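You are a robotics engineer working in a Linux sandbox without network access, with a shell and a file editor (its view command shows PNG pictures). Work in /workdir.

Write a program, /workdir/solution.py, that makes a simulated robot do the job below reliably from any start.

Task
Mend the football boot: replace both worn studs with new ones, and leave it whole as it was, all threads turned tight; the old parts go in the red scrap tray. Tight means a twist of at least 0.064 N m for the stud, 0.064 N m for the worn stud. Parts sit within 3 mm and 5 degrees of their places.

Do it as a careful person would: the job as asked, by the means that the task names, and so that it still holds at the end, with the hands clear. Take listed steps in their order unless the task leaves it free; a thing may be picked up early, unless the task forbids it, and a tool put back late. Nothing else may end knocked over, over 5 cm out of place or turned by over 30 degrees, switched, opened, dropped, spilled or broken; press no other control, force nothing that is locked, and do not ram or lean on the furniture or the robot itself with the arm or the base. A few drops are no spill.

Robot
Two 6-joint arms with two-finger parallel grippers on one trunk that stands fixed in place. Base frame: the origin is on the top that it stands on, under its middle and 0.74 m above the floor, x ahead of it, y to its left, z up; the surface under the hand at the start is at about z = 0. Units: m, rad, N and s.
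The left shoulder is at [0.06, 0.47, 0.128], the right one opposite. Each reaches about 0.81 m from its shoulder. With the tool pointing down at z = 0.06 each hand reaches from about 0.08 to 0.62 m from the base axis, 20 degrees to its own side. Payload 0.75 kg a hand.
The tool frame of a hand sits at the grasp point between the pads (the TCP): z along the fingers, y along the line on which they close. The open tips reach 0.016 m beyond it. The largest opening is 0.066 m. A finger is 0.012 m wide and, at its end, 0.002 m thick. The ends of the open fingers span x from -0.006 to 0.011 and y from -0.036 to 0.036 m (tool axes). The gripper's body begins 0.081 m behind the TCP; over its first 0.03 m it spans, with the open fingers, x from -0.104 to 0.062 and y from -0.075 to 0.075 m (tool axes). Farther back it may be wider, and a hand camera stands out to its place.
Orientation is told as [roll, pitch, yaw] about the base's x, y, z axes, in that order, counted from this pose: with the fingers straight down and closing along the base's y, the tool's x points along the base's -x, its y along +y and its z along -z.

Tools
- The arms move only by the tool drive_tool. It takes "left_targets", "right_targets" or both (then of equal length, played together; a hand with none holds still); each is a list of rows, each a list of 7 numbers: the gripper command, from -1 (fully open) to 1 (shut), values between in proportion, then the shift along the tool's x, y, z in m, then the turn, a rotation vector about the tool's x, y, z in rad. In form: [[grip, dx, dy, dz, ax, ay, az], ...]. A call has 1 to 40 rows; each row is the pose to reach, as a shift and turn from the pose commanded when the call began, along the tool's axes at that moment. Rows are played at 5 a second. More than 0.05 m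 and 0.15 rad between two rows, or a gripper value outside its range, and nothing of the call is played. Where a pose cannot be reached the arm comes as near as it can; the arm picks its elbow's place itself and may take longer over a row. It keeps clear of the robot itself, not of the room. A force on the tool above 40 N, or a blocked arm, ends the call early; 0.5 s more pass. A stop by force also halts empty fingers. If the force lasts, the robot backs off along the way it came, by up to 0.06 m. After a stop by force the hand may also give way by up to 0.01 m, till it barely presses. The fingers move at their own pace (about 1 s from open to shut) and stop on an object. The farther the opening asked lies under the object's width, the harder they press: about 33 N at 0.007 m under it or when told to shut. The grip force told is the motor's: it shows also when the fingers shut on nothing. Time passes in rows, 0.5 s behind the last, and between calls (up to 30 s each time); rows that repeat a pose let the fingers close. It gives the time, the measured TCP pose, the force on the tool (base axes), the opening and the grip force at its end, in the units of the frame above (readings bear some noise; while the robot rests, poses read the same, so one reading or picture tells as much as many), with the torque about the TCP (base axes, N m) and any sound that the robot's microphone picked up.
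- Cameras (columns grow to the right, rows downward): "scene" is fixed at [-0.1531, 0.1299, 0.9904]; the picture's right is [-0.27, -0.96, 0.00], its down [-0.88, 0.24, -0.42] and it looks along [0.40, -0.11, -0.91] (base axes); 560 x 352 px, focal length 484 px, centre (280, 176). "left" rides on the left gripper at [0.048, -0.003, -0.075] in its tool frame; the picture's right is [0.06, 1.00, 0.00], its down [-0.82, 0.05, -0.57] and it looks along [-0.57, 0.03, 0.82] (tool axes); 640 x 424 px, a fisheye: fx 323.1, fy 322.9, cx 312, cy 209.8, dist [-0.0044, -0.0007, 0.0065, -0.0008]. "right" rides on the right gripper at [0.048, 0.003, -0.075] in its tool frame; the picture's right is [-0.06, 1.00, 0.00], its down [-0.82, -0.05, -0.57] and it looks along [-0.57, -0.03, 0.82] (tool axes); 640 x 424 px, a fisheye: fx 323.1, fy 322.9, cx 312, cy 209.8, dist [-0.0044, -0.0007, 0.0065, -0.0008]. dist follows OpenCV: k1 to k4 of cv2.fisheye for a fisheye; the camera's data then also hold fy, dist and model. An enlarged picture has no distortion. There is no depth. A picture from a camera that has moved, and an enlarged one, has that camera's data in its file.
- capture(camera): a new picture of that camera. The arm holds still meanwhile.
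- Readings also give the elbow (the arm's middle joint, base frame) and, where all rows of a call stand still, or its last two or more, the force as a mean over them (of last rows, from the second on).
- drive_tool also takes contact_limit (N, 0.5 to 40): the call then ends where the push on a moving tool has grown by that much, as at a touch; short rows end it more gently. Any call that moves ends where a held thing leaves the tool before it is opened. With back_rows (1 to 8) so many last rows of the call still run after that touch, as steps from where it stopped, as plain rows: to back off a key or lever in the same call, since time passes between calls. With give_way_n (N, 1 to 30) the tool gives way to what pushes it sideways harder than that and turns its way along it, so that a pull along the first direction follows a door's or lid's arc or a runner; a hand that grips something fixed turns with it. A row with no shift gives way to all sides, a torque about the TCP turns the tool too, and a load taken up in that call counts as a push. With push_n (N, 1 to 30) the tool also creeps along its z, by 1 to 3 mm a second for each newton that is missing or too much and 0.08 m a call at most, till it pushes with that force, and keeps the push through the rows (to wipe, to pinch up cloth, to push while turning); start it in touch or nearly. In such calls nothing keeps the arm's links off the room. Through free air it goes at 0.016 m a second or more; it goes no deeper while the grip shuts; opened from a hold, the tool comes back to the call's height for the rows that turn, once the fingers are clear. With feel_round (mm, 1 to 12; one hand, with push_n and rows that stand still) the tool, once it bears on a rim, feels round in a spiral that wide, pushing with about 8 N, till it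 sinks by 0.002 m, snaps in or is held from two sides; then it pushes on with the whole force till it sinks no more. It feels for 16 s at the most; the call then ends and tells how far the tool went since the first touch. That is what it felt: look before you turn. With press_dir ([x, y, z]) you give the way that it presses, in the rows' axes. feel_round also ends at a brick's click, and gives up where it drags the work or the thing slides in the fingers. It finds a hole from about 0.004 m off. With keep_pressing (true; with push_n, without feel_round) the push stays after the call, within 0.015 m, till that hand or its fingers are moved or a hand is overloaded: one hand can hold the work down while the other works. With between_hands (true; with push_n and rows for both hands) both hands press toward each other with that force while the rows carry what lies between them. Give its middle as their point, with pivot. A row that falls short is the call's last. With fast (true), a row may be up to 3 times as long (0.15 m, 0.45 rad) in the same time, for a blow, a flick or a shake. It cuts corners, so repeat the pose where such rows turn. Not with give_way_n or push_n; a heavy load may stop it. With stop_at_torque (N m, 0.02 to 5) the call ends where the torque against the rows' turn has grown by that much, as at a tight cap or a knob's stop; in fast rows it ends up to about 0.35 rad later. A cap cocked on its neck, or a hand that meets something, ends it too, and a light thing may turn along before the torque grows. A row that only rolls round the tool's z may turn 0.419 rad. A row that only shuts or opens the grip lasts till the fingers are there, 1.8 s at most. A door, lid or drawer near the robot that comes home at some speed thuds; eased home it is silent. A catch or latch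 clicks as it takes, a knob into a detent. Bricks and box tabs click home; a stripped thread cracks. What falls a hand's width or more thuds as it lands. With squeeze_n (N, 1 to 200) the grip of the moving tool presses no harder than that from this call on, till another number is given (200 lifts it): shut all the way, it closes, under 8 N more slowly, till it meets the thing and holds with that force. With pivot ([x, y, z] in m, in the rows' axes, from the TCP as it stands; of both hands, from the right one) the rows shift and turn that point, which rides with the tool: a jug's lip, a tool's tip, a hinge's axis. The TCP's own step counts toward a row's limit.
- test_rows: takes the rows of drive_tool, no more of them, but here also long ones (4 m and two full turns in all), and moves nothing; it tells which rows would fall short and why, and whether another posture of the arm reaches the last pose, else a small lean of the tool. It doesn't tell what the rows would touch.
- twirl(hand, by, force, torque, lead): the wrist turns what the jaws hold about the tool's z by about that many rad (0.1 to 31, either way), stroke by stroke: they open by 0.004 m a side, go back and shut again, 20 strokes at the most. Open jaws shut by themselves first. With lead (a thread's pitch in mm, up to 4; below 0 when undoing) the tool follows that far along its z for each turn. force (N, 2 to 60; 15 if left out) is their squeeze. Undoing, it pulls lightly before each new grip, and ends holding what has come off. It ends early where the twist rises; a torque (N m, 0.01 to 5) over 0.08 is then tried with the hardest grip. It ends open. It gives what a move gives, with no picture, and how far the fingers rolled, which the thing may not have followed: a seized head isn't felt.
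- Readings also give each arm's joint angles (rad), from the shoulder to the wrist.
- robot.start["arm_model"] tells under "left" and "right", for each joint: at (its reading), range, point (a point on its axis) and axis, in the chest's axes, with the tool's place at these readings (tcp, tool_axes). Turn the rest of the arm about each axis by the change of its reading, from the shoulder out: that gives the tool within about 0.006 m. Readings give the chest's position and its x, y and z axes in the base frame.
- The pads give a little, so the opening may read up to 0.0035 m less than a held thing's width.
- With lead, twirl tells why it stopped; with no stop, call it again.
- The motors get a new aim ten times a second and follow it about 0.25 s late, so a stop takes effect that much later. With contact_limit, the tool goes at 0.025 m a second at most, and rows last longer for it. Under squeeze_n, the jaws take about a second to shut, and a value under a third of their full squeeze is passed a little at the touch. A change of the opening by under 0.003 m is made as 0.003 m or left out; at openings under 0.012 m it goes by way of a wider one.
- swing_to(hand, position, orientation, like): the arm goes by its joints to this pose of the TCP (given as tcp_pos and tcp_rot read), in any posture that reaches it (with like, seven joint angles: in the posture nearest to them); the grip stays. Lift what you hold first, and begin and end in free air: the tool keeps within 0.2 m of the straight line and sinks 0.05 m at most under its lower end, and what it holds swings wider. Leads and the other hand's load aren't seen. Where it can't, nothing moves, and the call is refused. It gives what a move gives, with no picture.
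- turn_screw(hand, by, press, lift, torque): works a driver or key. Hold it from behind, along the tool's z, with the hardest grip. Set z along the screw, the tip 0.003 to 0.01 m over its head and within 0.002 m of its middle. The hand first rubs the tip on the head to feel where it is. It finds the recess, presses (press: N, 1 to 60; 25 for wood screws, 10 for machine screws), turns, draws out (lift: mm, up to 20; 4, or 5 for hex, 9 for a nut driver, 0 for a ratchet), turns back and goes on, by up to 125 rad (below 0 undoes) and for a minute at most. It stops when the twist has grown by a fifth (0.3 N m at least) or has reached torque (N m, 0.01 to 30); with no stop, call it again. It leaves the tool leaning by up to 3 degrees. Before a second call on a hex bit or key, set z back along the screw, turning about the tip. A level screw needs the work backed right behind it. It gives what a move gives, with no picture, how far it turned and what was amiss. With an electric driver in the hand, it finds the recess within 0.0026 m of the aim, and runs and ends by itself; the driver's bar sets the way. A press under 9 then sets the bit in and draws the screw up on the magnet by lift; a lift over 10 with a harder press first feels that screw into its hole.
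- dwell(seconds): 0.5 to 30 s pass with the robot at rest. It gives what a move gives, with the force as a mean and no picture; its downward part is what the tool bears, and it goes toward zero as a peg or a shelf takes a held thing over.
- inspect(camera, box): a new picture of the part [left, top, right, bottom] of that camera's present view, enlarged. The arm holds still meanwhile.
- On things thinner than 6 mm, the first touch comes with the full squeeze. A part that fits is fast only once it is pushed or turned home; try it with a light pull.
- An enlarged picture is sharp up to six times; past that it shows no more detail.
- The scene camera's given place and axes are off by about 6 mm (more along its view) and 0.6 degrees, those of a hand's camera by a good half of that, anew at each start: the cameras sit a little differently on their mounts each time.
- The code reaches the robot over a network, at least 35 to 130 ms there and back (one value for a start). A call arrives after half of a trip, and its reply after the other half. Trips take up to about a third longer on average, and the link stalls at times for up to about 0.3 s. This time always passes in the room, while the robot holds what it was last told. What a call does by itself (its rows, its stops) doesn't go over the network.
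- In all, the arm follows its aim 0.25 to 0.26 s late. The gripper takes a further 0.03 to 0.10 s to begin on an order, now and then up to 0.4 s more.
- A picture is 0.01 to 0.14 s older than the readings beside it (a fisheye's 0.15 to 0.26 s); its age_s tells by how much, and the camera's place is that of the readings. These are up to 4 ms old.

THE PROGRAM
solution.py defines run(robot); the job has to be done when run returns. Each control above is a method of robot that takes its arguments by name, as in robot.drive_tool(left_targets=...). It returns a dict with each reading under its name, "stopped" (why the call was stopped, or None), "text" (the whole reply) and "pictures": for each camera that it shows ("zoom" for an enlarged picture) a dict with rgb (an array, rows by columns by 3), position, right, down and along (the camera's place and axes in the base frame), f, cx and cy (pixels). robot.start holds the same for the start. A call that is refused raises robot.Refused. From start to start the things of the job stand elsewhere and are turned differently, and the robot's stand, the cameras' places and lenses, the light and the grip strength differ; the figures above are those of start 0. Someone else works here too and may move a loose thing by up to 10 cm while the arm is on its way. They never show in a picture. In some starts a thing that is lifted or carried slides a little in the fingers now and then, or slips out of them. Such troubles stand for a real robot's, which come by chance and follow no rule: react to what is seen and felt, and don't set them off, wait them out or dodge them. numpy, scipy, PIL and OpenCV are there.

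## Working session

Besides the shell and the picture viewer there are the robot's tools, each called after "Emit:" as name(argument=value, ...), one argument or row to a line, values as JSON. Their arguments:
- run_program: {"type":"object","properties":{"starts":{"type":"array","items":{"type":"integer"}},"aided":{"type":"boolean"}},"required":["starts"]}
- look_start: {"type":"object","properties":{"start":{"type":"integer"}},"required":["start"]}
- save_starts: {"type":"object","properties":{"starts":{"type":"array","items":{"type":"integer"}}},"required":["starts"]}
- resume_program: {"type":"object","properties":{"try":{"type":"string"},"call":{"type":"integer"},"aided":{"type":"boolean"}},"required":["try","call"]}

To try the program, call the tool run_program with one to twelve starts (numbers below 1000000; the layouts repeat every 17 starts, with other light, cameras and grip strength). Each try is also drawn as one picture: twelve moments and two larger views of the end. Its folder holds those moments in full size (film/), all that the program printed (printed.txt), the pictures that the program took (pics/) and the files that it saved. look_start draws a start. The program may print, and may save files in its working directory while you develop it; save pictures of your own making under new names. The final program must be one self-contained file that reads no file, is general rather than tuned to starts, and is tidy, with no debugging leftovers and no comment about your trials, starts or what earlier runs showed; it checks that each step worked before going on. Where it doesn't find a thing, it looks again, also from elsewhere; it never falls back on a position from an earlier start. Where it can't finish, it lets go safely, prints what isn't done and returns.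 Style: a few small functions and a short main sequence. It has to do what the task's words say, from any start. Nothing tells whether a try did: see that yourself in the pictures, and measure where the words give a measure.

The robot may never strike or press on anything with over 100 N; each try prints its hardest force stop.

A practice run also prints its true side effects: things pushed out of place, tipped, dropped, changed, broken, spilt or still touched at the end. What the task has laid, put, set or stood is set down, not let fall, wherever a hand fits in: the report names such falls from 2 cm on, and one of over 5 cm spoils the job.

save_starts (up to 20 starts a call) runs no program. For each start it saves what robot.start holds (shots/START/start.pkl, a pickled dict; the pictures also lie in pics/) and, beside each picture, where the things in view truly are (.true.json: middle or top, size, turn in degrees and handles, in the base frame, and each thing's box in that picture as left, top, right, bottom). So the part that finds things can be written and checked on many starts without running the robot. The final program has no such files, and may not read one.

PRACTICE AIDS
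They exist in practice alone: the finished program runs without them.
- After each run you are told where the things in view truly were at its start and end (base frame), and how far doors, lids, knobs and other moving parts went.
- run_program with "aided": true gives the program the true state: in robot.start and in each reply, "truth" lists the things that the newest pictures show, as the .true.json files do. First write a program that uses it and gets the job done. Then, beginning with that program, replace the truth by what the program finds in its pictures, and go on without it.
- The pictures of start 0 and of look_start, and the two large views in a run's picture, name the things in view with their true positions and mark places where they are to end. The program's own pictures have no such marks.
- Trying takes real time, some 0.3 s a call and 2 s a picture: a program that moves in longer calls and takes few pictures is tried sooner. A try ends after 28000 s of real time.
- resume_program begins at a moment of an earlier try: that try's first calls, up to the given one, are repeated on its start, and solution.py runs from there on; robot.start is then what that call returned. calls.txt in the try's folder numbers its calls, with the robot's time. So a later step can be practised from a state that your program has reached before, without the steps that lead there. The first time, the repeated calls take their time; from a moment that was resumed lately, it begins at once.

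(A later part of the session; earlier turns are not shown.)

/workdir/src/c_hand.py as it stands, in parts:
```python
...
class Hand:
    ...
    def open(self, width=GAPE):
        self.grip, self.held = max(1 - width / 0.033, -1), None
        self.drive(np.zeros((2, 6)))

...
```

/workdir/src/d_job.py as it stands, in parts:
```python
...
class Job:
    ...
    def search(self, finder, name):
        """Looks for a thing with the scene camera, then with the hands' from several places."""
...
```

Emit:
run_program(
  starts=[16,33,50,67,1,3,7,8,10,12,13,14],
  aided=true,
)

```text
start 16: the program ran to its end; ended at 2021 s after 1444 calls; force stops 0; side effects: fb worn0 was dropped, not set down; picture: runs/033_start16/film.png
truly, at the start (base frame, m): football boot middle [0.371, 0.052, 0.074], turned -65.0 degrees; stud middle [0.288, -0.186, 0.037], turned -76.0 degrees; stud middle [0.432, -0.031, 0.154], turned -65.0 degrees; stud middle [0.339, 0.054, 0.154], turned -65.0 degrees; stud middle [0.3, -0.235, 0.037], turned -76.0 degrees; stud middle [0.32, 0.1, 0.154], turned -65.0 degrees; stud middle [0.369, 0.123, 0.154], turned -65.0 degrees; worn stud middle [0.394, -0.048, 0.152], turned -65.0 degrees; worn stud middle [0.39, 0.077, 0.152], turned -65.0 degrees; red scrap tray top [0.315, 0.336, 0.004], turned -110.0 degrees; stud block middle [0.294, -0.211, 0.015], turned -76.0 degrees; red scrap tray middle [0.315, 0.336, 0.013], turned -110.0 degrees
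truly, at the end (base frame, m): football boot middle [0.371, 0.052, 0.074], turned -65.0 degrees; stud middle [0.39, 0.077, 0.154], turned -82.0 degrees; stud middle [0.433, -0.031, 0.154], turned -65.0 degrees; stud middle [0.34, 0.054, 0.154], turned -65.0 degrees; stud middle [0.395, -0.049, 0.154], turned -22.0 degrees; stud middle [0.32, 0.1, 0.154], turned -65.0 degrees; stud middle [0.369, 0.123, 0.154], turned -65.0 degrees; worn stud middle [0.725, -0.193, 0.008], turned -42.0 degrees; worn stud middle [0.313, 0.319, 0.013], turned -134.0 degrees; red scrap tray top [0.315, 0.336, 0.004], turned -110.0 degrees; red scrap tray middle [0.315, 0.336, 0.013], turned -110.0 degrees; stud block middle [0.293, -0.211, 0.015], turned -76.0 degrees
Not done: putting a worn stud in the tray (the fallen stud can't be seen)
real 2454 s
[64 #48] ?? TROUBLE ('the right hand has no hold on the stud',) f[371  52  74]-65/0 s[ 288
[511 #375] ?? TROUBLE ('forced drop',) f[370  52  74]-65/0 s[ 288 -186   37]-76/0 s[432 -3
[594 #431] ?? TROUBLE ("the fallen stud can't be seen",) f[370  52  74]-65/0 s[ 288 -186  
[678 #486] ?? TROUBLE ("the fallen stud can't be seen",) f[370  52  74]-65/0 s[ 288 -186

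start 33: the program ran to its end; ended at 1677 s after 1223 calls; force stops 0; side effects: none; picture: runs/033_start33/film.png
truly, at the start (base frame, m): football boot middle [0.371, 0.052, 0.074], turned -65.0 degrees; stud middle [0.288, -0.186, 0.037], turned -76.0 degrees; stud middle [0.432, -0.031, 0.154], turned -65.0 degrees; stud middle [0.339, 0.054, 0.154], turned -65.0 degrees; stud middle [0.3, -0.235, 0.037], turned -76.0 degrees; stud middle [0.32, 0.1, 0.154], turned -65.0 degrees; stud middle [0.369, 0.123, 0.154], turned -65.0 degrees; worn stud middle [0.394, -0.048, 0.152], turned -65.0 degrees; worn stud middle [0.39, 0.078, 0.152], turned -65.0 degrees; red scrap tray top [0.315, 0.336, 0.004], turned -110.0 degrees; stud block middle [0.294, -0.21, 0.015], turned -76.0 degrees; red scrap tray middle [0.315, 0.336, 0.013], turned -110.0 degrees
truly, at the end (base frame, m): football boot middle [0.37, 0.052, 0.074], turned -65.0 degrees; stud middle [0.366, 0.057, 0.15], turned -12.0 degrees; stud middle [0.432, -0.031, 0.154], turned -65.0 degrees; stud middle [0.339, 0.054, 0.154], turned -65.0 degrees; stud middle [0.389, 0.078, 0.154], turned -82.0 degrees; stud middle [0.319, 0.1, 0.154], turned -65.0 degrees; stud middle [0.368, 0.123, 0.154], turned -65.0 degrees; worn stud middle [0.394, -0.048, 0.157], turned -64.0 degrees; worn stud middle [0.306, 0.323, 0.013], turned -134.0 degrees; red scrap tray top [0.315, 0.336, 0.004], turned -110.0 degrees; red scrap tray middle [0.315, 0.336, 0.013], turned -110.0 degrees; stud block middle [0.295, -0.21, 0.015], turned -76.0 degrees
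Not done: putting a worn stud in the tray (forced drop)
Not done: screwing a new stud in tight (the stud isn't in its socket)
Not done: leaving the boot whole (not every socket holds a good stud)
real 2256 s
[63 #50] ?? TROUBLE ('the right hand has no hold on the stud',) f[371  52  74]-65/0 s[ 288
[240 #181] ?? TROUBLE ('the right hand has no hold on the stud',) f[371  52  74]-65/0 s[ 2
[338 #252] ?? TROUBLE ('the right hand has no hold on the stud',) f[371  52  74]-65/0 s[ 2
[409 #303] ?? TROUBLE ('the right hand has no hold on the stud',) f[371  52  74]-65/0 s[ 2

start 50: the program ran to its end; ended at 1909 s after 1368 calls; force stops 0; side effects: fb worn0 on the floor; fb worn0 was dropped, not set down; picture: runs/033_start50/film.png
truly, at the start (base frame, m): football boot middle [0.371, 0.052, 0.074], turned -65.0 degrees; stud middle [0.288, -0.186, 0.037], turned -76.0 degrees; stud middle [0.432, -0.031, 0.154], turned -65.0 degrees; stud middle [0.339, 0.054, 0.154], turned -65.0 degrees; stud middle [0.3, -0.235, 0.037], turned -76.0 degrees; stud middle [0.32, 0.1, 0.154], turned -65.0 degrees; stud middle [0.369, 0.123, 0.154], turned -65.0 degrees; worn stud middle [0.394, -0.048, 0.152], turned -65.0 degrees; worn stud middle [0.39, 0.077, 0.152], turned -65.0 degrees; red scrap tray top [0.315, 0.336, 0.004], turned -110.0 degrees; stud block middle [0.294, -0.211, 0.015], turned -76.0 degrees; red scrap tray middle [0.315, 0.336, 0.013], turned -110.0 degrees
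truly, at the end (base frame, m): football boot middle [0.362, 0.04, 0.074], turned -71.0 degrees; stud middle [0.376, -0.062, 0.154], turned -27.0 degrees; stud middle [0.415, -0.048, 0.154], turned -71.0 degrees; stud middle [0.331, 0.045, 0.154], turned -71.0 degrees; stud middle [0.384, 0.063, 0.154], turned 112.0 degrees; stud middle [0.317, 0.093, 0.154], turned -71.0 degrees; stud middle [0.368, 0.111, 0.154], turned -71.0 degrees; worn stud middle [0.317, 0.319, 0.013], turned -134.0 degrees; red scrap tray top [0.315, 0.336, 0.004], turned -110.0 degrees; red scrap tray middle [0.315, 0.336, 0.013], turned -110.0 degrees; stud block middle [0.292, -0.212, 0.015], turned -76.0 degrees
Not done: putting a worn stud in the tray (the fallen stud can't be seen)
real 2403 s
[224 #163] ?? TROUBLE ('the right hand has no hold on the stud',) f[370  52  74]-65/0 s[ 2
[436 #315] ?? TROUBLE ('forced drop',) f[370  52  74]-65/0 s[ 288 -186   37]-76/0 s[432 -3
[517 #371] ?? TROUBLE ("the fallen stud can't be seen",) f[370  52  74]-65/0 s[ 288 -186  
[599 #427] ?? TROUBLE ("the fallen stud can't be seen",) f[370  52  74]-65/0 s[ 288 -186

start 67: the program ran to its end; ended at 1462 s after 1110 calls; force stops 0; side effects: none; picture: runs/033_start67/film.png
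truly, at the start (base frame, m): football boot middle [0.371, 0.052, 0.074], turned -65.0 degrees; stud middle [0.288, -0.186, 0.037], turned -76.0 degrees; stud middle [0.432, -0.031, 0.154], turned -65.0 degrees; stud middle [0.339, 0.054, 0.154], turned -65.0 degrees; stud middle [0.3, -0.235, 0.037], turned -76.0 degrees; stud middle [0.32, 0.1, 0.154], turned -65.0 degrees; stud middle [0.369, 0.123, 0.154], turned -65.0 degrees; worn stud middle [0.394, -0.048, 0.152], turned -65.0 degrees; worn stud middle [0.39, 0.078, 0.152], turned -65.0 degrees; red scrap tray top [0.315, 0.336, 0.004], turned -110.0 degrees; stud block middle [0.294, -0.21, 0.015], turned -76.0 degrees; red scrap tray middle [0.315, 0.336, 0.013], turned -110.0 degrees
truly, at the end (base frame, m): football boot middle [0.371, 0.052, 0.074], turned -65.0 degrees; stud middle [0.395, -0.049, 0.154], turned -22.0 degrees; stud middle [0.433, -0.031, 0.154], turned -65.0 degrees; stud middle [0.339, 0.053, 0.154], turned -65.0 degrees; stud middle [0.357, 0.074, 0.15], turned -72.0 degrees; stud middle [0.32, 0.1, 0.154], turned -65.0 degrees; stud middle [0.369, 0.122, 0.154], turned -65.0 degrees; worn stud middle [0.307, 0.322, 0.013], turned 97.0 degrees; worn stud middle [0.319, 0.355, 0.013], turned -134.0 degrees; red scrap tray top [0.315, 0.336, 0.004], turned -110.0 degrees; red scrap tray middle [0.315, 0.336, 0.013], turned -110.0 degrees; stud block middle [0.295, -0.211, 0.015], turned -75.0 degrees
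Not done: screwing a new stud in tight (the hand has no room to get at the stud)
Not done: leaving the boot whole (not every socket holds a good stud)
real 1911 s
[378 #287] ?? TROUBLE ('forced drop',) f[371  52  74]-65/0 s[ 288 -186   37]-76/0 s[432 -3
[1305 #986] ?? TROUBLE ('forced drop',) f[371  52  74]-65/0 s[395 -49 154]-22/0 s[433 -31 
[1329 #1007] ?? TROUBLE ('the hand has no room to get at the stud',) f[371  52  74]-65/0 s
[1356 #1028] ?? TROUBLE ('the hand has no room to get at the stud',) f[371  52  74]-65/0 s

start 1: the program ran to its end; ended at 1345 s after 970 calls; force stops 0; side effects: none; picture: runs/033_start1/film.png
truly, at the start (base frame, m): football boot middle [0.239, 0.048, 0.074], turned -77.0 degrees; stud middle [0.172, -0.201, 0.037], turned -124.0 degrees; stud middle [0.282, -0.046, 0.154], turned -77.0 degrees; stud middle [0.209, 0.056, 0.154], turned -77.0 degrees; stud middle [0.145, -0.243, 0.037], turned -124.0 degrees; stud middle [0.2, 0.106, 0.154], turned -77.0 degrees; stud middle [0.252, 0.118, 0.154], turned -77.0 degrees; worn stud middle [0.241, -0.055, 0.152], turned -77.0 degrees; worn stud middle [0.263, 0.069, 0.152], turned -77.0 degrees; red scrap tray top [0.151, 0.268, 0.004], turned -89.0 degrees; stud block middle [0.159, -0.222, 0.015], turned -124.0 degrees; red scrap tray middle [0.151, 0.268, 0.013], turned -89.0 degrees
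truly, at the end (base frame, m): football boot middle [0.239, 0.048, 0.074], turned -77.0 degrees; stud middle [0.241, -0.055, 0.154], turned -77.0 degrees; stud middle [0.282, -0.046, 0.154], turned -77.0 degrees; stud middle [0.209, 0.057, 0.154], turned -77.0 degrees; stud middle [0.244, 0.097, 0.15], turned -157.0 degrees; stud middle [0.199, 0.106, 0.154], turned -77.0 degrees; stud middle [0.252, 0.118, 0.154], turned -77.0 degrees; worn stud middle [0.146, 0.248, 0.012], turned -140.0 degrees; worn stud middle [0.152, 0.285, 0.013], turned -29.0 degrees; red scrap tray top [0.151, 0.268, 0.004], turned -89.0 degrees; red scrap tray middle [0.151, 0.268, 0.013], turned -89.0 degrees; stud block middle [0.158, -0.224, 0.015], turned -124.0 degrees
Not done: screwing a new stud in tight (the hand has no room to get at the stud)
Not done: leaving the boot whole (not every socket holds a good stud)
real 1803 s
[322 #230] ?? TROUBLE ('forced drop',) f[239  48  74]-77/0 s[ 172 -201   37]-124/0 s[282 -
[1189 #846] ?? TROUBLE ('forced drop',) f[239  48  74]-77/0 s[241 -55 154]-77/0 s[282 -46 
[1213 #867] ?? TROUBLE ('the hand has no room to get at the stud',) f[239  48  74]-77/0 s[
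[1241 #888] ?? TROUBLE ('the hand has no room to get at the stud',) f[239  48  74]-77/0 s[

start 3: the program ran to its end; ended at 1764 s after 1270 calls; force stops 0; side effects: fb worn0 was dropped, not set down; picture: runs/033_start3/film.png
truly, at the start (base frame, m): football boot middle [0.295, 0.046, 0.074], turned -122.0 degrees; stud middle [0.259, -0.189, 0.037], turned -96.0 degrees; stud middle [0.26, -0.051, 0.154], turned -122.0 degrees; stud middle [0.279, 0.074, 0.154], turned -122.0 degrees; stud middle [0.254, -0.239, 0.037], turned -96.0 degrees; stud middle [0.306, 0.115, 0.154], turned -122.0 degrees; stud middle [0.352, 0.087, 0.154], turned -122.0 degrees; worn stud middle [0.224, -0.029, 0.152], turned -122.0 degrees; worn stud middle [0.326, 0.044, 0.152], turned -122.0 degrees; red scrap tray top [0.262, 0.335, 0.004], turned -85.0 degrees; stud block middle [0.257, -0.214, 0.015], turned -96.0 degrees; red scrap tray middle [0.262, 0.335, 0.013], turned -85.0 degrees
truly, at the end (base frame, m): football boot middle [0.295, 0.046, 0.074], turned -122.0 degrees; stud middle [0.224, -0.029, 0.154], turned 12.0 degrees; stud middle [0.26, -0.051, 0.154], turned -122.0 degrees; stud middle [0.279, 0.074, 0.154], turned -122.0 degrees; stud middle [0.326, 0.045, 0.154], turned -26.0 degrees; stud middle [0.306, 0.115, 0.154], turned -122.0 degrees; stud middle [0.352, 0.087, 0.154], turned -122.0 degrees; worn stud middle [0.288, -0.124, 0.01], turned -27.0 degrees; worn stud middle [0.262, 0.318, 0.013], turned 158.0 degrees; red scrap tray top [0.262, 0.335, 0.004], turned -85.0 degrees; red scrap tray middle [0.262, 0.335, 0.013], turned -85.0 degrees; stud block middle [0.256, -0.215, 0.015], turned -96.0 degrees
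Not done: putting a worn stud in the tray (the fallen stud can't be seen)
real 2271 s
[334 #243] ?? TROUBLE ('forced drop',) f[294  46  74]-121/0 s[ 259 -189   37]-96/0 s[260 -
[412 #298] ?? TROUBLE ("the fallen stud can't be seen",) f[294  46  74]-121/0 s[ 259 -189 
[492 #353] ?? TROUBLE ("the fallen stud can't be seen",) f[294  46  74]-121/0 s[ 259 -189 
[573 #409] ?? TROUBLE ("the fallen stud can't be seen",) f[294  46  74]-121/0 s[ 259 -189

start 7: the program ran to its end; ended at 1684 s after 1232 calls; force stops 4, the hardest at 49 N; side effects: fb worn0 was dropped, not set down; picture: runs/033_start7/film.png
truly, at the start (base frame, m): football boot middle [0.198, 0.079, 0.074], turned -48.0 degrees; stud middle [0.296, -0.151, 0.037], turned -79.0 degrees; stud middle [0.281, 0.018, 0.154], turned -48.0 degrees; stud middle [0.167, 0.071, 0.154], turned -48.0 degrees; stud middle [0.306, -0.2, 0.037], turned -79.0 degrees; stud middle [0.136, 0.11, 0.154], turned -48.0 degrees; stud middle [0.176, 0.146, 0.154], turned -48.0 degrees; worn stud middle [0.25, -0.01, 0.152], turned -48.0 degrees; worn stud middle [0.209, 0.109, 0.152], turned -48.0 degrees; red scrap tray top [0.334, 0.328, 0.004], turned -81.0 degrees; red scrap tray middle [0.334, 0.328, 0.013], turned -81.0 degrees; stud block middle [0.301, -0.175, 0.015], turned -79.0 degrees
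truly, at the end (base frame, m): football boot middle [0.193, 0.076, 0.074], turned -45.0 degrees; stud middle [0.183, 0.079, 0.15], turned -18.0 degrees; stud middle [0.279, 0.019, 0.154], turned -45.0 degrees; stud middle [0.163, 0.067, 0.154], turned -45.0 degrees; stud middle [0.249, -0.011, 0.154], turned -44.0 degrees; stud middle [0.129, 0.104, 0.154], turned -45.0 degrees; stud middle [0.167, 0.142, 0.154], turned -45.0 degrees; worn stud middle [0.34, 0.313, 0.014], turned -141.0 degrees; red scrap tray top [0.334, 0.328, 0.004], turned -81.0 degrees; red scrap tray middle [0.334, 0.328, 0.013], turned -81.0 degrees; stud block middle [0.3, -0.177, 0.015], turned -79.0 degrees
Not done: putting a worn stud in the tray (the fallen stud can't be seen)
Not done: screwing a new stud in tight (the right hand met something)
Not done: leaving the boot whole (not every socket holds a good stud)
real 2974 s
[361 #268] ?? TROUBLE ('forced drop',) f[198  79  74]-48/0 s[ 296 -151   37]-79/0 s[281  1
[438 #322] ?? TROUBLE ("the fallen stud can't be seen",) f[198  79  74]-48/0 s[ 296 -151  
[517 #376] ?? TROUBLE ("the fallen stud can't be seen",) f[198  79  74]-48/0 s[ 296 -151  
[597 #430] ?? TROUBLE ("the fallen stud can't be seen",) f[198  79  74]-48/0 s[ 296 -151

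start 8: the program ran to its end; ended at 1473 s after 998 calls; force stops 0; side effects: none; picture: runs/033_start8/film.png
truly, at the start (base frame, m): football boot middle [0.24, 0.055, 0.074], turned -136.0 degrees; stud middle [0.313, -0.195, 0.037], turned -75.0 degrees; stud middle [0.181, -0.03, 0.154], turned -136.0 degrees; stud middle [0.231, 0.085, 0.154], turned -136.0 degrees; stud middle [0.326, -0.244, 0.037], turned -75.0 degrees; stud middle [0.269, 0.118, 0.154], turned -136.0 degrees; stud middle [0.306, 0.079, 0.154], turned -136.0 degrees; worn stud middle [0.152, 0.0, 0.152], turned -136.0 degrees; worn stud middle [0.27, 0.045, 0.152], turned -136.0 degrees; red scrap tray top [0.318, 0.338, 0.004], turned -102.0 degrees; red scrap tray middle [0.318, 0.338, 0.013], turned -102.0 degrees; stud block middle [0.319, -0.22, 0.015], turned -75.0 degrees
truly, at the end (base frame, m): football boot middle [0.24, 0.054, 0.074], turned -136.0 degrees; stud middle [0.313, -0.195, 0.037], turned -75.0 degrees; stud middle [0.181, -0.031, 0.154], turned -136.0 degrees; stud middle [0.231, 0.085, 0.154], turned -136.0 degrees; stud middle [0.326, -0.244, 0.037], turned -75.0 degrees; stud middle [0.269, 0.118, 0.154], turned -136.0 degrees; stud middle [0.306, 0.079, 0.154], turned -136.0 degrees; worn stud middle [0.152, 0.0, 0.157], turned 73.0 degrees; worn stud middle [0.314, 0.321, 0.014], turned -73.0 degrees; red scrap tray top [0.318, 0.338, 0.004], turned -102.0 degrees; red scrap tray middle [0.318, 0.338, 0.013], turned -102.0 degrees; stud block middle [0.319, -0.22, 0.015], turned -75.0 degrees
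Not done: putting a worn stud in the tray (the fallen stud can't be seen)
Not done: screwing a new stud in tight (the stud isn't in its socket)
Not done: screwing a new stud in tight (the stud isn't in its socket)
Not done: leaving the boot whole (not every socket holds a good stud)
real 1724 s
[374 #270] ?? TROUBLE ('forced drop',) f[240  54  74]-136/0 s[ 313 -195   37]-75/0 s[181 -
[456 #324] ?? TROUBLE ("the fallen stud can't be seen",) f[240  54  74]-136/0 s[ 313 -195 
[539 #378] ?? TROUBLE ("the fallen stud can't be seen",) f[240  54  74]-136/0 s[ 313 -195 
[621 #432] ?? TROUBLE ("the fallen stud can't be seen",) f[240  54  74]-136/0 s[ 313 -195

start 10: the program ran to its end; ended at 1811 s after 1227 calls; force stops 0; side effects: fb worn0 was dropped, not set down; picture: runs/033_start10/film.png
truly, at the start (base frame, m): football boot middle [0.202, 0.068, 0.074], turned -69.0 degrees; stud middle [0.261, -0.181, 0.037], turned -105.0 degrees; stud middle [0.257, -0.019, 0.154], turned -69.0 degrees; stud middle [0.171, 0.073, 0.154], turned -69.0 degrees; stud middle [0.248, -0.23, 0.037], turned -105.0 degrees; stud middle [0.155, 0.12, 0.154], turned -69.0 degrees; stud middle [0.205, 0.139, 0.154], turned -69.0 degrees; worn stud middle [0.218, -0.033, 0.152], turned -69.0 degrees; worn stud middle [0.223, 0.092, 0.152], turned -69.0 degrees; red scrap tray top [0.29, 0.316, 0.004], turned -83.0 degrees; red scrap tray middle [0.29, 0.316, 0.013], turned -83.0 degrees; stud block middle [0.254, -0.205, 0.015], turned -105.0 degrees
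truly, at the end (base frame, m): football boot middle [0.202, 0.069, 0.074], turned -69.0 degrees; stud middle [0.223, 0.093, 0.154], turned -147.0 degrees; stud middle [0.258, -0.018, 0.154], turned -69.0 degrees; stud middle [0.171, 0.073, 0.154], turned -69.0 degrees; stud middle [0.218, -0.033, 0.154], turned -115.0 degrees; stud middle [0.155, 0.12, 0.154], turned -69.0 degrees; stud middle [0.205, 0.14, 0.154], turned -69.0 degrees; worn stud middle [0.33, -0.094, 0.008], turned 32.0 degrees; worn stud middle [0.307, 0.293, 0.013], turned -140.0 degrees; red scrap tray top [0.29, 0.316, 0.004], turned -83.0 degrees; red scrap tray middle [0.29, 0.316, 0.013], turned -83.0 degrees; stud block middle [0.254, -0.206, 0.015], turned -105.0 degrees
Not done: putting a worn stud in the tray (the hand has no room to get at the stud)
real 2348 s
[358 #250] ?? TROUBLE ('forced drop',) f[202  68  74]-69/0 s[ 261 -181   37]-105/0 s[257 -
[390 #275] ?? TROUBLE ('the hand has no room to get at the stud',) f[202  68  74]-69/0 s[ 
[435 #303] ?? TROUBLE ('the hand has no room to get at the stud',) f[202  68  74]-69/0 s[ 
[479 #331] ?? TROUBLE ('the hand has no room to get at the stud',) f[202  68  74]-69/0 s[

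start 12: the program ran to its end; ended at 1392 s after 1007 calls; force stops 0; side effects: none; picture: runs/033_start12/film.png
truly, at the start (base frame, m): football boot middle [0.148, 0.069, 0.074], turned -96.0 degrees; stud middle [0.235, -0.184, 0.037], turned -94.0 degrees; stud middle [0.159, -0.033, 0.154], turned -96.0 degrees; stud middle [0.122, 0.087, 0.154], turned -96.0 degrees; stud middle [0.232, -0.234, 0.037], turned -94.0 degrees; stud middle [0.129, 0.137, 0.154], turned -96.0 degrees; stud middle [0.183, 0.131, 0.154], turned -96.0 degrees; worn stud middle [0.117, -0.029, 0.152], turned -96.0 degrees; worn stud middle [0.178, 0.081, 0.152], turned -96.0 degrees; red scrap tray top [0.19, 0.335, 0.004], turned -111.0 degrees; red scrap tray middle [0.19, 0.335, 0.013], turned -111.0 degrees; stud block middle [0.234, -0.209, 0.015], turned -94.0 degrees
truly, at the end (base frame, m): football boot middle [0.148, 0.07, 0.074], turned -96.0 degrees; stud middle [0.154, 0.11, 0.15], turned -147.0 degrees; stud middle [0.158, -0.033, 0.154], turned -96.0 degrees; stud middle [0.122, 0.088, 0.154], turned -96.0 degrees; stud middle [0.117, -0.028, 0.154], turned 19.0 degrees; stud middle [0.129, 0.137, 0.154], turned -96.0 degrees; stud middle [0.182, 0.132, 0.154], turned -96.0 degrees; worn stud middle [0.18, 0.312, 0.012], turned 42.0 degrees; worn stud middle [0.191, 0.35, 0.013], turned 140.0 degrees; red scrap tray top [0.19, 0.335, 0.004], turned -111.0 degrees; red scrap tray middle [0.19, 0.335, 0.013], turned -111.0 degrees; stud block middle [0.233, -0.21, 0.015], turned -93.0 degrees
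Not done: screwing a new stud in tight (the hand has no room to get at the stud)
Not done: leaving the boot whole (not every socket holds a good stud)
real 1877 s
[359 #265] ?? TROUBLE ('forced drop',) f[148  69  74]-96/0 s[ 235 -184   37]-94/0 s[159 -3
[1230 #883] ?? TROUBLE ('forced drop',) f[148  70  74]-96/0 s[154 110 150]-147/105 s[158 -
[1254 #904] ?? TROUBLE ('the hand has no room to get at the stud',) f[148  70  74]-96/0 s[
[1282 #925] ?? TROUBLE ('the hand has no room to get at the stud',) f[148  70  74]-96/0 s[

start 13: the program ran to its end; ended at 1452 s after 1028 calls; force stops 2, the hardest at 40 N; side effects: none; picture: runs/033_start13/film.png
truly, at the start (base frame, m): football boot middle [0.242, 0.011, 0.074], turned -107.0 degrees; stud middle [0.125, -0.214, 0.037], turned -76.0 degrees; stud middle [0.232, -0.092, 0.154], turned -107.0 degrees; stud middle [0.219, 0.033, 0.154], turned -107.0 degrees; stud middle [0.137, -0.263, 0.037], turned -76.0 degrees; stud middle [0.236, 0.081, 0.154], turned -107.0 degrees; stud middle [0.288, 0.065, 0.154], turned -107.0 degrees; worn stud middle [0.192, -0.079, 0.152], turned -107.0 degrees; worn stud middle [0.273, 0.017, 0.152], turned -107.0 degrees; red scrap tray top [0.109, 0.282, 0.004], turned -108.0 degrees; stud block middle [0.131, -0.239, 0.015], turned -76.0 degrees; red scrap tray middle [0.109, 0.282, 0.013], turned -108.0 degrees
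truly, at the end (base frame, m): football boot middle [0.241, 0.01, 0.074], turned -107.0 degrees; stud middle [0.191, -0.08, 0.154], turned -64.0 degrees; stud middle [0.231, -0.093, 0.154], turned -107.0 degrees; stud middle [0.218, 0.033, 0.154], turned -107.0 degrees; stud middle [0.244, 0.038, 0.15], turned -172.0 degrees; stud middle [0.235, 0.08, 0.154], turned -107.0 degrees; stud middle [0.287, 0.064, 0.154], turned -107.0 degrees; worn stud middle [0.109, 0.285, 0.013], turned 75.0 degrees; worn stud middle [0.105, 0.264, 0.013], turned -142.0 degrees; red scrap tray top [0.109, 0.282, 0.004], turned -108.0 degrees; stud block middle [0.129, -0.242, 0.015], turned -76.0 degrees; red scrap tray middle [0.109, 0.282, 0.013], turned -108.0 degrees
Not done: screwing a new stud in tight (the right hand met something)
Not done: leaving the boot whole (not every socket holds a good stud)
real 1967 s
[350 #249] ?? TROUBLE ('forced drop',) f[242  11  74]-107/0 s[ 125 -214   37]-76/0 s[232 -
[1224 #865] ?? TROUBLE ('forced drop',) f[242  11  74]-107/0 s[192 -80 154]-64/0 s[232 -92
[1248 #886] ?? TROUBLE ('the hand has no room to get at the stud',) f[242  11  74]-107/0 s
[1277 #907] ?? TROUBLE ('the hand has no room to get at the stud',) f[242  11  74]-107/0 s

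start 14: the program ran to its end; ended at 1823 s after 1275 calls; force stops 0; side effects: none; picture: runs/033_start14/film.png
truly, at the start (base frame, m): football boot middle [0.263, 0.032, 0.074], turned -141.0 degrees; stud middle [0.19, -0.166, 0.037], turned -106.0 degrees; stud middle [0.198, -0.048, 0.154], turned -141.0 degrees; stud middle [0.256, 0.063, 0.154], turned -141.0 degrees; stud middle [0.176, -0.214, 0.037], turned -106.0 degrees; stud middle [0.296, 0.094, 0.154], turned -141.0 degrees; stud middle [0.331, 0.052, 0.154], turned -141.0 degrees; worn stud middle [0.171, -0.016, 0.152], turned -141.0 degrees; worn stud middle [0.292, 0.02, 0.152], turned -141.0 degrees; red scrap tray top [0.153, 0.25, 0.004], turned -106.0 degrees; stud block middle [0.183, -0.19, 0.015], turned -106.0 degrees; red scrap tray middle [0.153, 0.25, 0.013], turned -106.0 degrees
truly, at the end (base frame, m): football boot middle [0.263, 0.032, 0.074], turned -140.0 degrees; stud middle [0.292, 0.02, 0.154], turned -7.0 degrees; stud middle [0.198, -0.048, 0.154], turned -140.0 degrees; stud middle [0.256, 0.064, 0.154], turned -140.0 degrees; stud middle [0.176, -0.214, 0.037], turned -106.0 degrees; stud middle [0.296, 0.094, 0.154], turned -140.0 degrees; stud middle [0.33, 0.052, 0.154], turned -140.0 degrees; worn stud middle [0.149, 0.232, 0.013], turned -140.0 degrees; red scrap tray top [0.153, 0.25, 0.004], turned -106.0 degrees; red scrap tray middle [0.153, 0.25, 0.013], turned -106.0 degrees; stud block middle [0.183, -0.19, 0.015], turned -106.0 degrees
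Not done: putting a worn stud in the tray (the fallen stud can't be seen)
Not done: screwing a new stud in tight (the new stud has missed its socket)
Not done: leaving the boot whole (not every socket holds a good stud)
real 2861 s
[341 #251] ?? TROUBLE ('forced drop',) f[263  32  74]-140/0 s[ 190 -166   37]-106/0 s[198 
[419 #305] ?? TROUBLE ("the fallen stud can't be seen",) f[263  32  74]-140/0 s[ 190 -166 
[499 #359] ?? TROUBLE ("the fallen stud can't be seen",) f[263  32  74]-140/0 s[ 190 -166 
[579 #413] ?? TROUBLE ("the fallen stud can't be seen",) f[263  32  74]-140/0 s[ 190 -166
```

```bash
cd /workdir && cp dev/solution_031.py solution.py && for s in 16 33 50; do echo "--- $s"; grep -n "no hold" -B4 runs/033_start$s/log.txt | cut -c1-175; done
```

```text
--- 16
16-[57 #41]       nudge want[  0.7   0.1 -16.4] got[  0.4   0.6 -27.2] op28.0 F[3.6, 5.0, 2.3]
17-[58 #42]       nudge want[ 0.3 -0.5 10.8] got[-0.1 -0.7  2.1] op28.0 F[4.9, 5.4, 0.6]
18-[60 #44]    settle 4 its err [-0.8 -0.7  0.1] [ 0.4  0.  -0. ] F[4.1, 5.7, 2.0] slack6.4 tilt0
19-[61 #46]    level r n88 b3 slant[-3.4 -3.2] rise-4.4 -> [374.3  53.6] -67.9 | tool in it [100.6 -19.5 172. ] ax[ 0.5 -0.2] yaw120.3
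20:[64 #48] ?? TROUBLE ('the right hand has no hold on the stud',) f[371  52  74]-65/0 s[ 288 -186   37]-76/0 s[432 -31 154]-65/0 s[339  54 154]-65/0 s[ 300 -235   37]-76/0 s[
--- 33
16-[55 #43]       nudge want[ -0.4  -0.6 -14.7] got[ -0.1   0.4 -27.1] op28.1 F[4.2, 5.6, 1.1]
17-[57 #44]    settle 2 its err [ 0.2  0.4 -1.9] [ 0.6 -0.4 -0. ] F[0.5, 1.1, -1.5] slack8.7 tilt0
18-[58 #46]    level r n76 b2 slant[-3.8 -2.8] rise-4.4 -> [374.3  53.3] -67.8 | tool in it [101.5 -20.7 174.1] ax[ 0.3 -0.5] yaw120.3
19-[63 #50]    !! drive_tool stopped in row 3 (right hand): the held thing left the tool; the commanded pose is now the ['stopped in row 3 (right hand): the held thing left th
20:[63 #50] ?? TROUBLE ('the right hand has no hold on the stud',) f[371  52  74]-65/0 s[ 288 -186   37]-76/0 s[432 -31 154]-65/0 s[339  54 154]-65/0 s[ 300 -235   37]-76/0 s[
--
56-[216 #163]    stroke 6 calls f12 op12.4/12.4 twist 0.01/0.02 F[-2.3, -2.7, -0.1]/[-1.5, -1.7, 0.2] end err [ 0.9  1.1 -5.3] 
57-[217 #165]    seated h2.4 off[0. 0.] spin118.8 q0.88 raw [-0.   0.   0.1] ax[-0.6 -0. ] yaw0.0 [('w', ([395., -48., 155.]), -66.0, 0)]
58-[235 #178]    level r n75 b2 slant[-3.7 -2.8] rise-4.5 -> [374.8  53.4] -68.0 | tool in it [100.1 -19.6 169.4] ax[ 0.2 -0.6] yaw118.8
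59-[235 #178]    stroke 13 calls f12 op12.4/12.4 twist -0.02/0.02 F[-2.5, -4.0, 0.0]/[0.5, 0.1, 6.2] end err [-1.  -1.4  1.5] 
60:[240 #181] ?? TROUBLE ('the right hand has no hold on the stud',) f[371  52  74]-65/0 s[ 288 -186   37]-76/0 s[433 -30 154]-65/0 s[339  54 154]-65/0 s[ 300 -235   37]-76/0 
--
80-[321 #240]    stroke 7 calls f12 op12.4/12.4 twist -0.00/0.03 F[2.2, 3.7, 4.6]/[-1.8, -0.9, -0.7] end err [-0.3  0.8  0.5] 
81-[322 #242]    seated h3.3 off[0. 0.] spin116.1 q0.89 raw [ 0.  -0.  -0.1] ax[-0.7 -0.1] yaw-0.0 [('w', ([395., -48., 156.]), 51.0, 0)]
82-[334 #249]    level r n78 b2 slant[-3.6 -2.9] rise-4.6 -> [374.9  53.6] -67.9 | tool in it [101.  -21.1 170.2] ax[ 0.4 -1.1] yaw116.3
83-[334 #249]    stroke 7 calls f12 op12.4/12.4 twist -0.01/0.04 F[-3.0, -3.7, -0.6]/[-0.9, -2.4, 0.4] end err [0.1 0.  1.5] 
84:[338 #252] ?? TROUBLE ('the right hand has no hold on the stud',) f[371  52  74]-65/0 s[ 288 -186   37]-76/0 s[433 -30 154]-65/0 s[339  54 154]-65/0 s[ 300 -235   37]-76/0 
--
99-[401 #299]    level r n77 b2 slant[-3.8 -2.9] rise-4.2 -> [374.9  53.3] -67.9 | tool in it [101. -21. 170.] ax[ 0.1 -0.5] yaw116.5
100-[401 #299]    stroke 12 calls f12 op12.4/12.4 twist -0.02/0.02 F[0.5, -0.2, 2.0]/[-2.7, -2.1, -0.3] end err [ 0.  -0.   2.3] 
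101-[402 #301]    seated h4.0 off[0. 0.] spin115.1 q0.91 raw [ 0.1  0.1 -0.1] ax[-0.5  0.1] yaw0.0 [('w', ([395., -48., 156.]), -70.0, 0)]
102-[409 #303]    !! drive_tool stopped in row 2 (right hand): the held thing left the tool; the commanded pose is now the ['stopped in row 2 (right hand): the held thing left
103:[409 #303] ?? TROUBLE ('the right hand has no hold on the stud',) f[371  52  74]-65/0 s[ 288 -186   37]-76/0 s[433 -30 154]-65/0 s[339  54 154]-65/0 s[ 300 -235   37]-76/0
--- 50
50-[211 #154]    level r n76 b2 slant[-4.  -2.9] rise-4.2 -> [372.9  53.3] -68.3 | tool in it [101.  -19.7 171.1] ax[ 0.7 -0.7] yaw116.1
51-[211 #154]    stroke 6 calls f12 op12.4/12.4 twist 0.01/0.01 F[-1.6, -0.2, 1.2]/[-4.6, -4.8, -0.5] end err [-1.1 -0.5  1. ] 
52-[212 #156]    seated h3.8 off[0. 0.] spin115.2 q0.91 raw [ 0.1  0.  -0.2] ax[-0.3  0.3] yaw0.0 [('w', ([394., -49., 156.]), 170.0, 0)]
53-[224 #163]    !! drive_tool stopped in row 2 (right hand): the held thing left the tool; the commanded pose is now the ['stopped in row 2 (right hand): the held thing left 
54:[224 #163] ?? TROUBLE ('the right hand has no hold on the stud',) f[370  52  74]-65/0 s[ 288 -186   37]-76/0 s[432 -31 154]-65/0 s[339  54 154]-65/0 s[ 300 -235   37]-76/0 
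```

```bash
cd /workdir && python - <<'E'
import re,glob
for s in (16,33,50,67,1,3,7,8,10,12,13,14):
    L=open(f'runs/033_start{s}/log.txt').read().split('\n')
    for i,l in enumerate(L):
        if '@@' in l:
            odd=[m for m in re.findall(r'[sw]\[[^\]]*\]-?\d+/\d+',l) if not re.search(r'(154|152| 37| 15| 1[34])\]-?\d+/(0|3[345])$',m)]
            sock=[x for x in L[max(0,i-3):i] if 'sockets' in x][-1].split()[-1]
            print(s,l[:l.index('f[')].strip(),odd,sock)
E
```

```text
16 [511 #375] @@ dropped from [10.8 -2.7 28.3] ['w[ 725 -193    8]-42/106'] n.wnnn
16 [1573 #1118] @@ dropped from [-3.6 -2.1 24.2] ['s[384  75 159]-124/0'] nnnnnn
33 [613 #450] @@ dropped from [ 2.3  9.5 29.6] ['w[396 -41 157]-65/0'] nnwnnn
33 [1259 #912] @@ dropped from [-9.4 -6.5 21.8] ['s[367  61 150]-6/105', 'w[394 -48 157]-64/0'] nw.nnn
50 [436 #315] @@ dropped from [14.2  0.9 29.6] ['w[684 -52 -13]29/4'] n.wnnn
50 [1456 #1038] @@ dropped from [-15.1  -2.7  17.4] ['s[352  51 150]-28/105'] nn.nnn
67 [378 #287] @@ dropped from [ 5.4 -4.2 28.6] ['w[399 -52 157]59/0'] nwwnnn
67 [1305 #986] @@ dropped from [-13.8   1.3  14. ] ['s[357  74 150]-72/105'] nn.nnn
1 [322 #230] @@ dropped from [10.1  1.3 27.9] ['w[240 -31 150]-66/106'] n.wnnn
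1 [1189 #846] @@ dropped from [-8.3  7.4 25.3] ['s[244  97 150]-157/105', 'w[146 248  12]-140/106'] nn.nnn
3 [334 #243] @@ dropped from [ 9.3 -5.3  8.9] ['w[ 288 -124   10]-27/180'] n.wnnn
3 [1414 #1011] @@ dropped from [ 0.7 10.9 20.2] ['s[331  66 153]-115/33', 'w[ 288 -124   10]-27/180'] nn.nnn
7 [361 #268] @@ dropped from [10.3  5.8 19.7] ['w[ 685 -324   -9]-45/1'] n.wnnn
7 [1430 #1033] @@ dropped from [ -8.1 -10.6  21.8] ['s[189  82 150]-21/105'] nn.nnn
8 [374 #270] @@ dropped from [ 9.7  2.3 29.2] ['w[161   3 157]104/0'] nnwnnn
10 [358 #250] @@ dropped from [ 9.5 -7.2 22.3] ['w[330 -94   8]32/106'] n.wnnn
10 [1383 #937] @@ dropped from [-12.6  -2.5  21.1] ['s[189  92 150]-74/105', 'w[330 -94   8]32/106'] nn.nnn
12 [359 #265] @@ dropped from [14.9 -3.7  9.3] ['w[297 -53   8]102/106'] n.wnnn
12 [1230 #883] @@ dropped from [-8.5  9.8 24.4] ['s[154 110 150]-147/105', 'w[180 312  12]42/106'] nn.nnn
13 [350 #249] @@ dropped from [12.8  0.9 15.8] ['w[214 -85 151]107/33'] n.nnnn
13 [1224 #865] @@ dropped from [-10.   11.2  25.8] ['s[245  38 150]-173/105'] nn.nnn
14 [341 #251] @@ dropped from [ 5.7 -5.9 23.4] ['w[177 -22 157]-20/0'] nnwnnn
14 [1393 #963] @@ dropped from [-7.5  1.8 13.6] ['s[285  21 159]-50/0'] n.nnnn
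```

```bash
cd /workdir && grep -h "left the tool\|thud" runs/033_start*/log.txt | cut -c1-110 | awk '{$1="";$2="";print}' | sort | uniq -c | sort -rn | head; for s in 7 13; do echo "--- $s"; grep -n "force on\|met something" -B7 runs/033_start$s/log.txt | cut -c1-190 | head -22; done; echo; python - <<'E'
import re
prev=None
for l in open('/workdir/runs/033_start50/log.txt'):
    m=re.search(r'f\[\s*(\d+)\s+(\d+)\s+74\](-?\d+)',l)
    if m and m.groups()!=prev: prev=m.groups(); print(l[:70].strip(),prev)
E
```

```text
      6   !! drive_tool None ['heard: thud']
      2   !! drive_tool stopped in row 2 (right hand): the held thing left the tool; the commanded pose is
      1   !! drive_tool stopped in row 3 (right hand): the held thing left the tool; the commanded pose is n
      1   !! drive_tool stopped in row 1 (right hand): the held thing left the tool; the commanded pose is
      1   !! drive_tool stopped in row 1 (left hand): the held thing left the tool; the commanded pose is
      1   !! drive_tool None ['heard: thud, thud, thud, thud']
--- 7
356-[1334 #964]    level l n181 b5 slant[0.8 1.5] rise2.5 -> [194.2  72.1] -51.1 | tool in it [-15.1  28.4 185.7] ax[-1.3  0.5] yaw-8.0
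357-[1334 #964] == done unseat f[199  79  74]-48/0 s[ 296 -151   37]-79/0 s[282  18 154]-48/0 s[168  71 154]-48/0 s[251 -10 154]-46/0 s[136 110 154]-48/0 s[176 146 154]-48/0 w[210 109 167]-1
358-[1334 #964] == begin discard
359-[1340 #969]    find_tray [337.7 329.    0. ] ax[0. 0.] yaw96.0
360-[1343 #972]    is_red share 0.83
361-[1345 #973]       nudge want[ -4.1  -0.1 -12.7] got[ -5.7   0.3 -20.2] op12.1 F[-0.4, -0.1, 0.6]
362-[1347 #975]    settle 3 its err [-0.2 -0.1 -0.7] [-0.1  0.1 -0. ] F[0.4, 0.0, -1.4] slack50.0 tilt1
363:[1350 #976]    !! drive_tool stopped in row 12 (left hand): the force on the tool changed by as much as was asked; the  []
364:[1351 #977]    !! drive_tool stopped in row 4 (left hand): the force on the tool changed by as much as was asked; the c []
365:[1352 #978]    !! drive_tool stopped in row 3 (left hand): the force on the tool changed by as much as was asked; the c []
366:[1354 #979]    !! drive_tool stopped in row 3 (left hand): the force on the tool changed by as much as was asked; the c []
--
413-[1470 #1063]    settle 3 its err [ 0.4 -0.3 -1.9] [-0.1 -0.1  0.1] F[0.3, 2.6, 1.0] slack35.7 tilt15
414-[1472 #1065]    loose [190.5  85.8 151.3] ax[-21.  -51.2] yaw58.3 lean105 q0.85 moved[-0.1 -0.1 -0.2] [('s', ([189.,  82., 150.]), -21.0, 105), ('s', ([168.,  71., 154.]), -48.0, 0)]
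415-[1475 #1066]       nudge want[  2.6   3.9 -19.3] got[ 3.3  5.6 -6.5] op28.1 F[0.8, 3.7, 10.4]
416-[1476 #1067]       nudge want[ -0.7  -1.8 -12.8] got[ 0.   0.1 -0.3] op28.1 F[-1.2, -1.8, 15.8]
417-[1477 #1068]       nudge want[ -0.8  -1.9 -12.5] got[ 0.   0.2 -0.5] op28.1 F[0.3, -2.7, 21.2]
418-[1478 #1069]       nudge want[ -0.8  -2.  -11.9] got[ 2.2  3.1 -8.1] op28.2 F[2.4, 10.0, 25.6]
419-[1479 #1070]       nudge want[-3.  -5.1 -3.9] got[ 0.  -0.3 -0.1] op28.4 F[4.8, 19.6, 29.6]
420:[1481 #1072]    !! drive_tool stopped in row 2 (right hand): the force on the tool passed its limit at 40 N (the reading []
421:[1481 #1072] ?? TROUBLE ('the right hand met something',) f[195  77  74]-46/0 s[184  80 150]-19/105 s[280  18 154]-46/0 s[164  68 154]-46/0 s[250 -11 154]-44/0 s[131 106 154]-46/0 s[170 
--
--- 13
111-[396 #282]    settle 1 its err [-0.3 -0.1 -0.7] [-0.1  0.1  0. ] F[0.5, -1.0, 0.4] slack29.0 tilt18
112-[397 #283]    shut 13.6 [-1.8, 4.4, 0.3]
113-[398 #284]    picked, lifted [ 0.6 -0.   8.7] op 13.6
114-[398 #284] == begin discard
115-[405 #289]    find_tray [111.5 282.5   0. ] ax[0. 0.] yaw71.6
116-[409 #292]    is_red share 0.46
117-[410 #293]    settle 1 its err [ 0.1 -2.5  1.9] [-0.6 -0.   0.3] F[-0.8, -0.3, 0.6] slack62.1 tilt21
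118:[413 #294]    !! drive_tool stopped in row 11 (left hand): the force on the tool changed by as much as was asked; the  []
--
308-[1117 #792]    picked, lifted [-0.  -0.1 10.8] op 12.3
309-[1118 #794]    level l n163 b4 slant[0.5 0.2] rise-4.1 -> [241.9  10.4] -107.3 | tool in it [-15.2  27.6 183.3] ax[-0.   0.1] yaw48.6
310-[1118 #794] == done unseat f[242  11  74]-107/0 s[192 -80 154]-64/0 s[232 -92 154]-107/0 s[219  33 154]-107/0 s[ 136 -265   37]-76/0 s[236  80 154]-107/0 s[288  64 154]-107/0 w[109 284  
311-[1118 #794] == begin discard
312-[1124 #799]    find_tray [110.3 281.9   0. ] ax[0. 0.] yaw71.6
313-[1131 #804]    is_red share 0.29
314-[1132 #805]    settle 1 its err [ 0.7  0.3 -0.1] [-0.   0.2  0.2] F[0.1, -0.1, 1.4] slack57.6 tilt20
315:[1135 #806]    !! drive_tool stopped in row 10 (left hand): the force on the tool changed by as much as was asked; the  []
316:[1136 #807]    !! drive_tool stopped in row 3 (left hand): the force on the tool changed by as much as was asked; the c []
--
383-[1306 #928]    loose [247.5  29.2 153.1] ax[-31.6  45.4] yaw132.6 lean105 q0.81 moved[-0.1 -2.2  0.5] [('s', ([245.,  38., 150.]), -173.0, 105)]
384-[1320 #933]    settle 2 its err [-0.5  1.  -2.3] [-6.8  2.2  0. ] F[-0.4, -2.6, 0.0] slack-19.4 tilt17
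385-[1322 #935]    loose [245.7  28.4 150.9] ax[-31.3  45.4] yaw132.2 lean106 q0.76 moved[-1.7 -0.7 -2.2] [('s', ([219.,  33., 154.]), -107.0, 0), ('s', ([245.,  38., 150.]), -173.0, 105)]

[224 #163] ?? TROUBLE ('the right hand has no hold on the stud',) f[37 ('370', '52', '-65')
[1055 #758] == done tighten f[363  40  74]-71/0 s[376 -63 154]-28/0 s[ ('363', '40', '-71')
[1583 #1127] == done fetch f[362  40  74]-71/0 s[376 -62 154]-27/0 s[4 ('362', '40', '-71')
```

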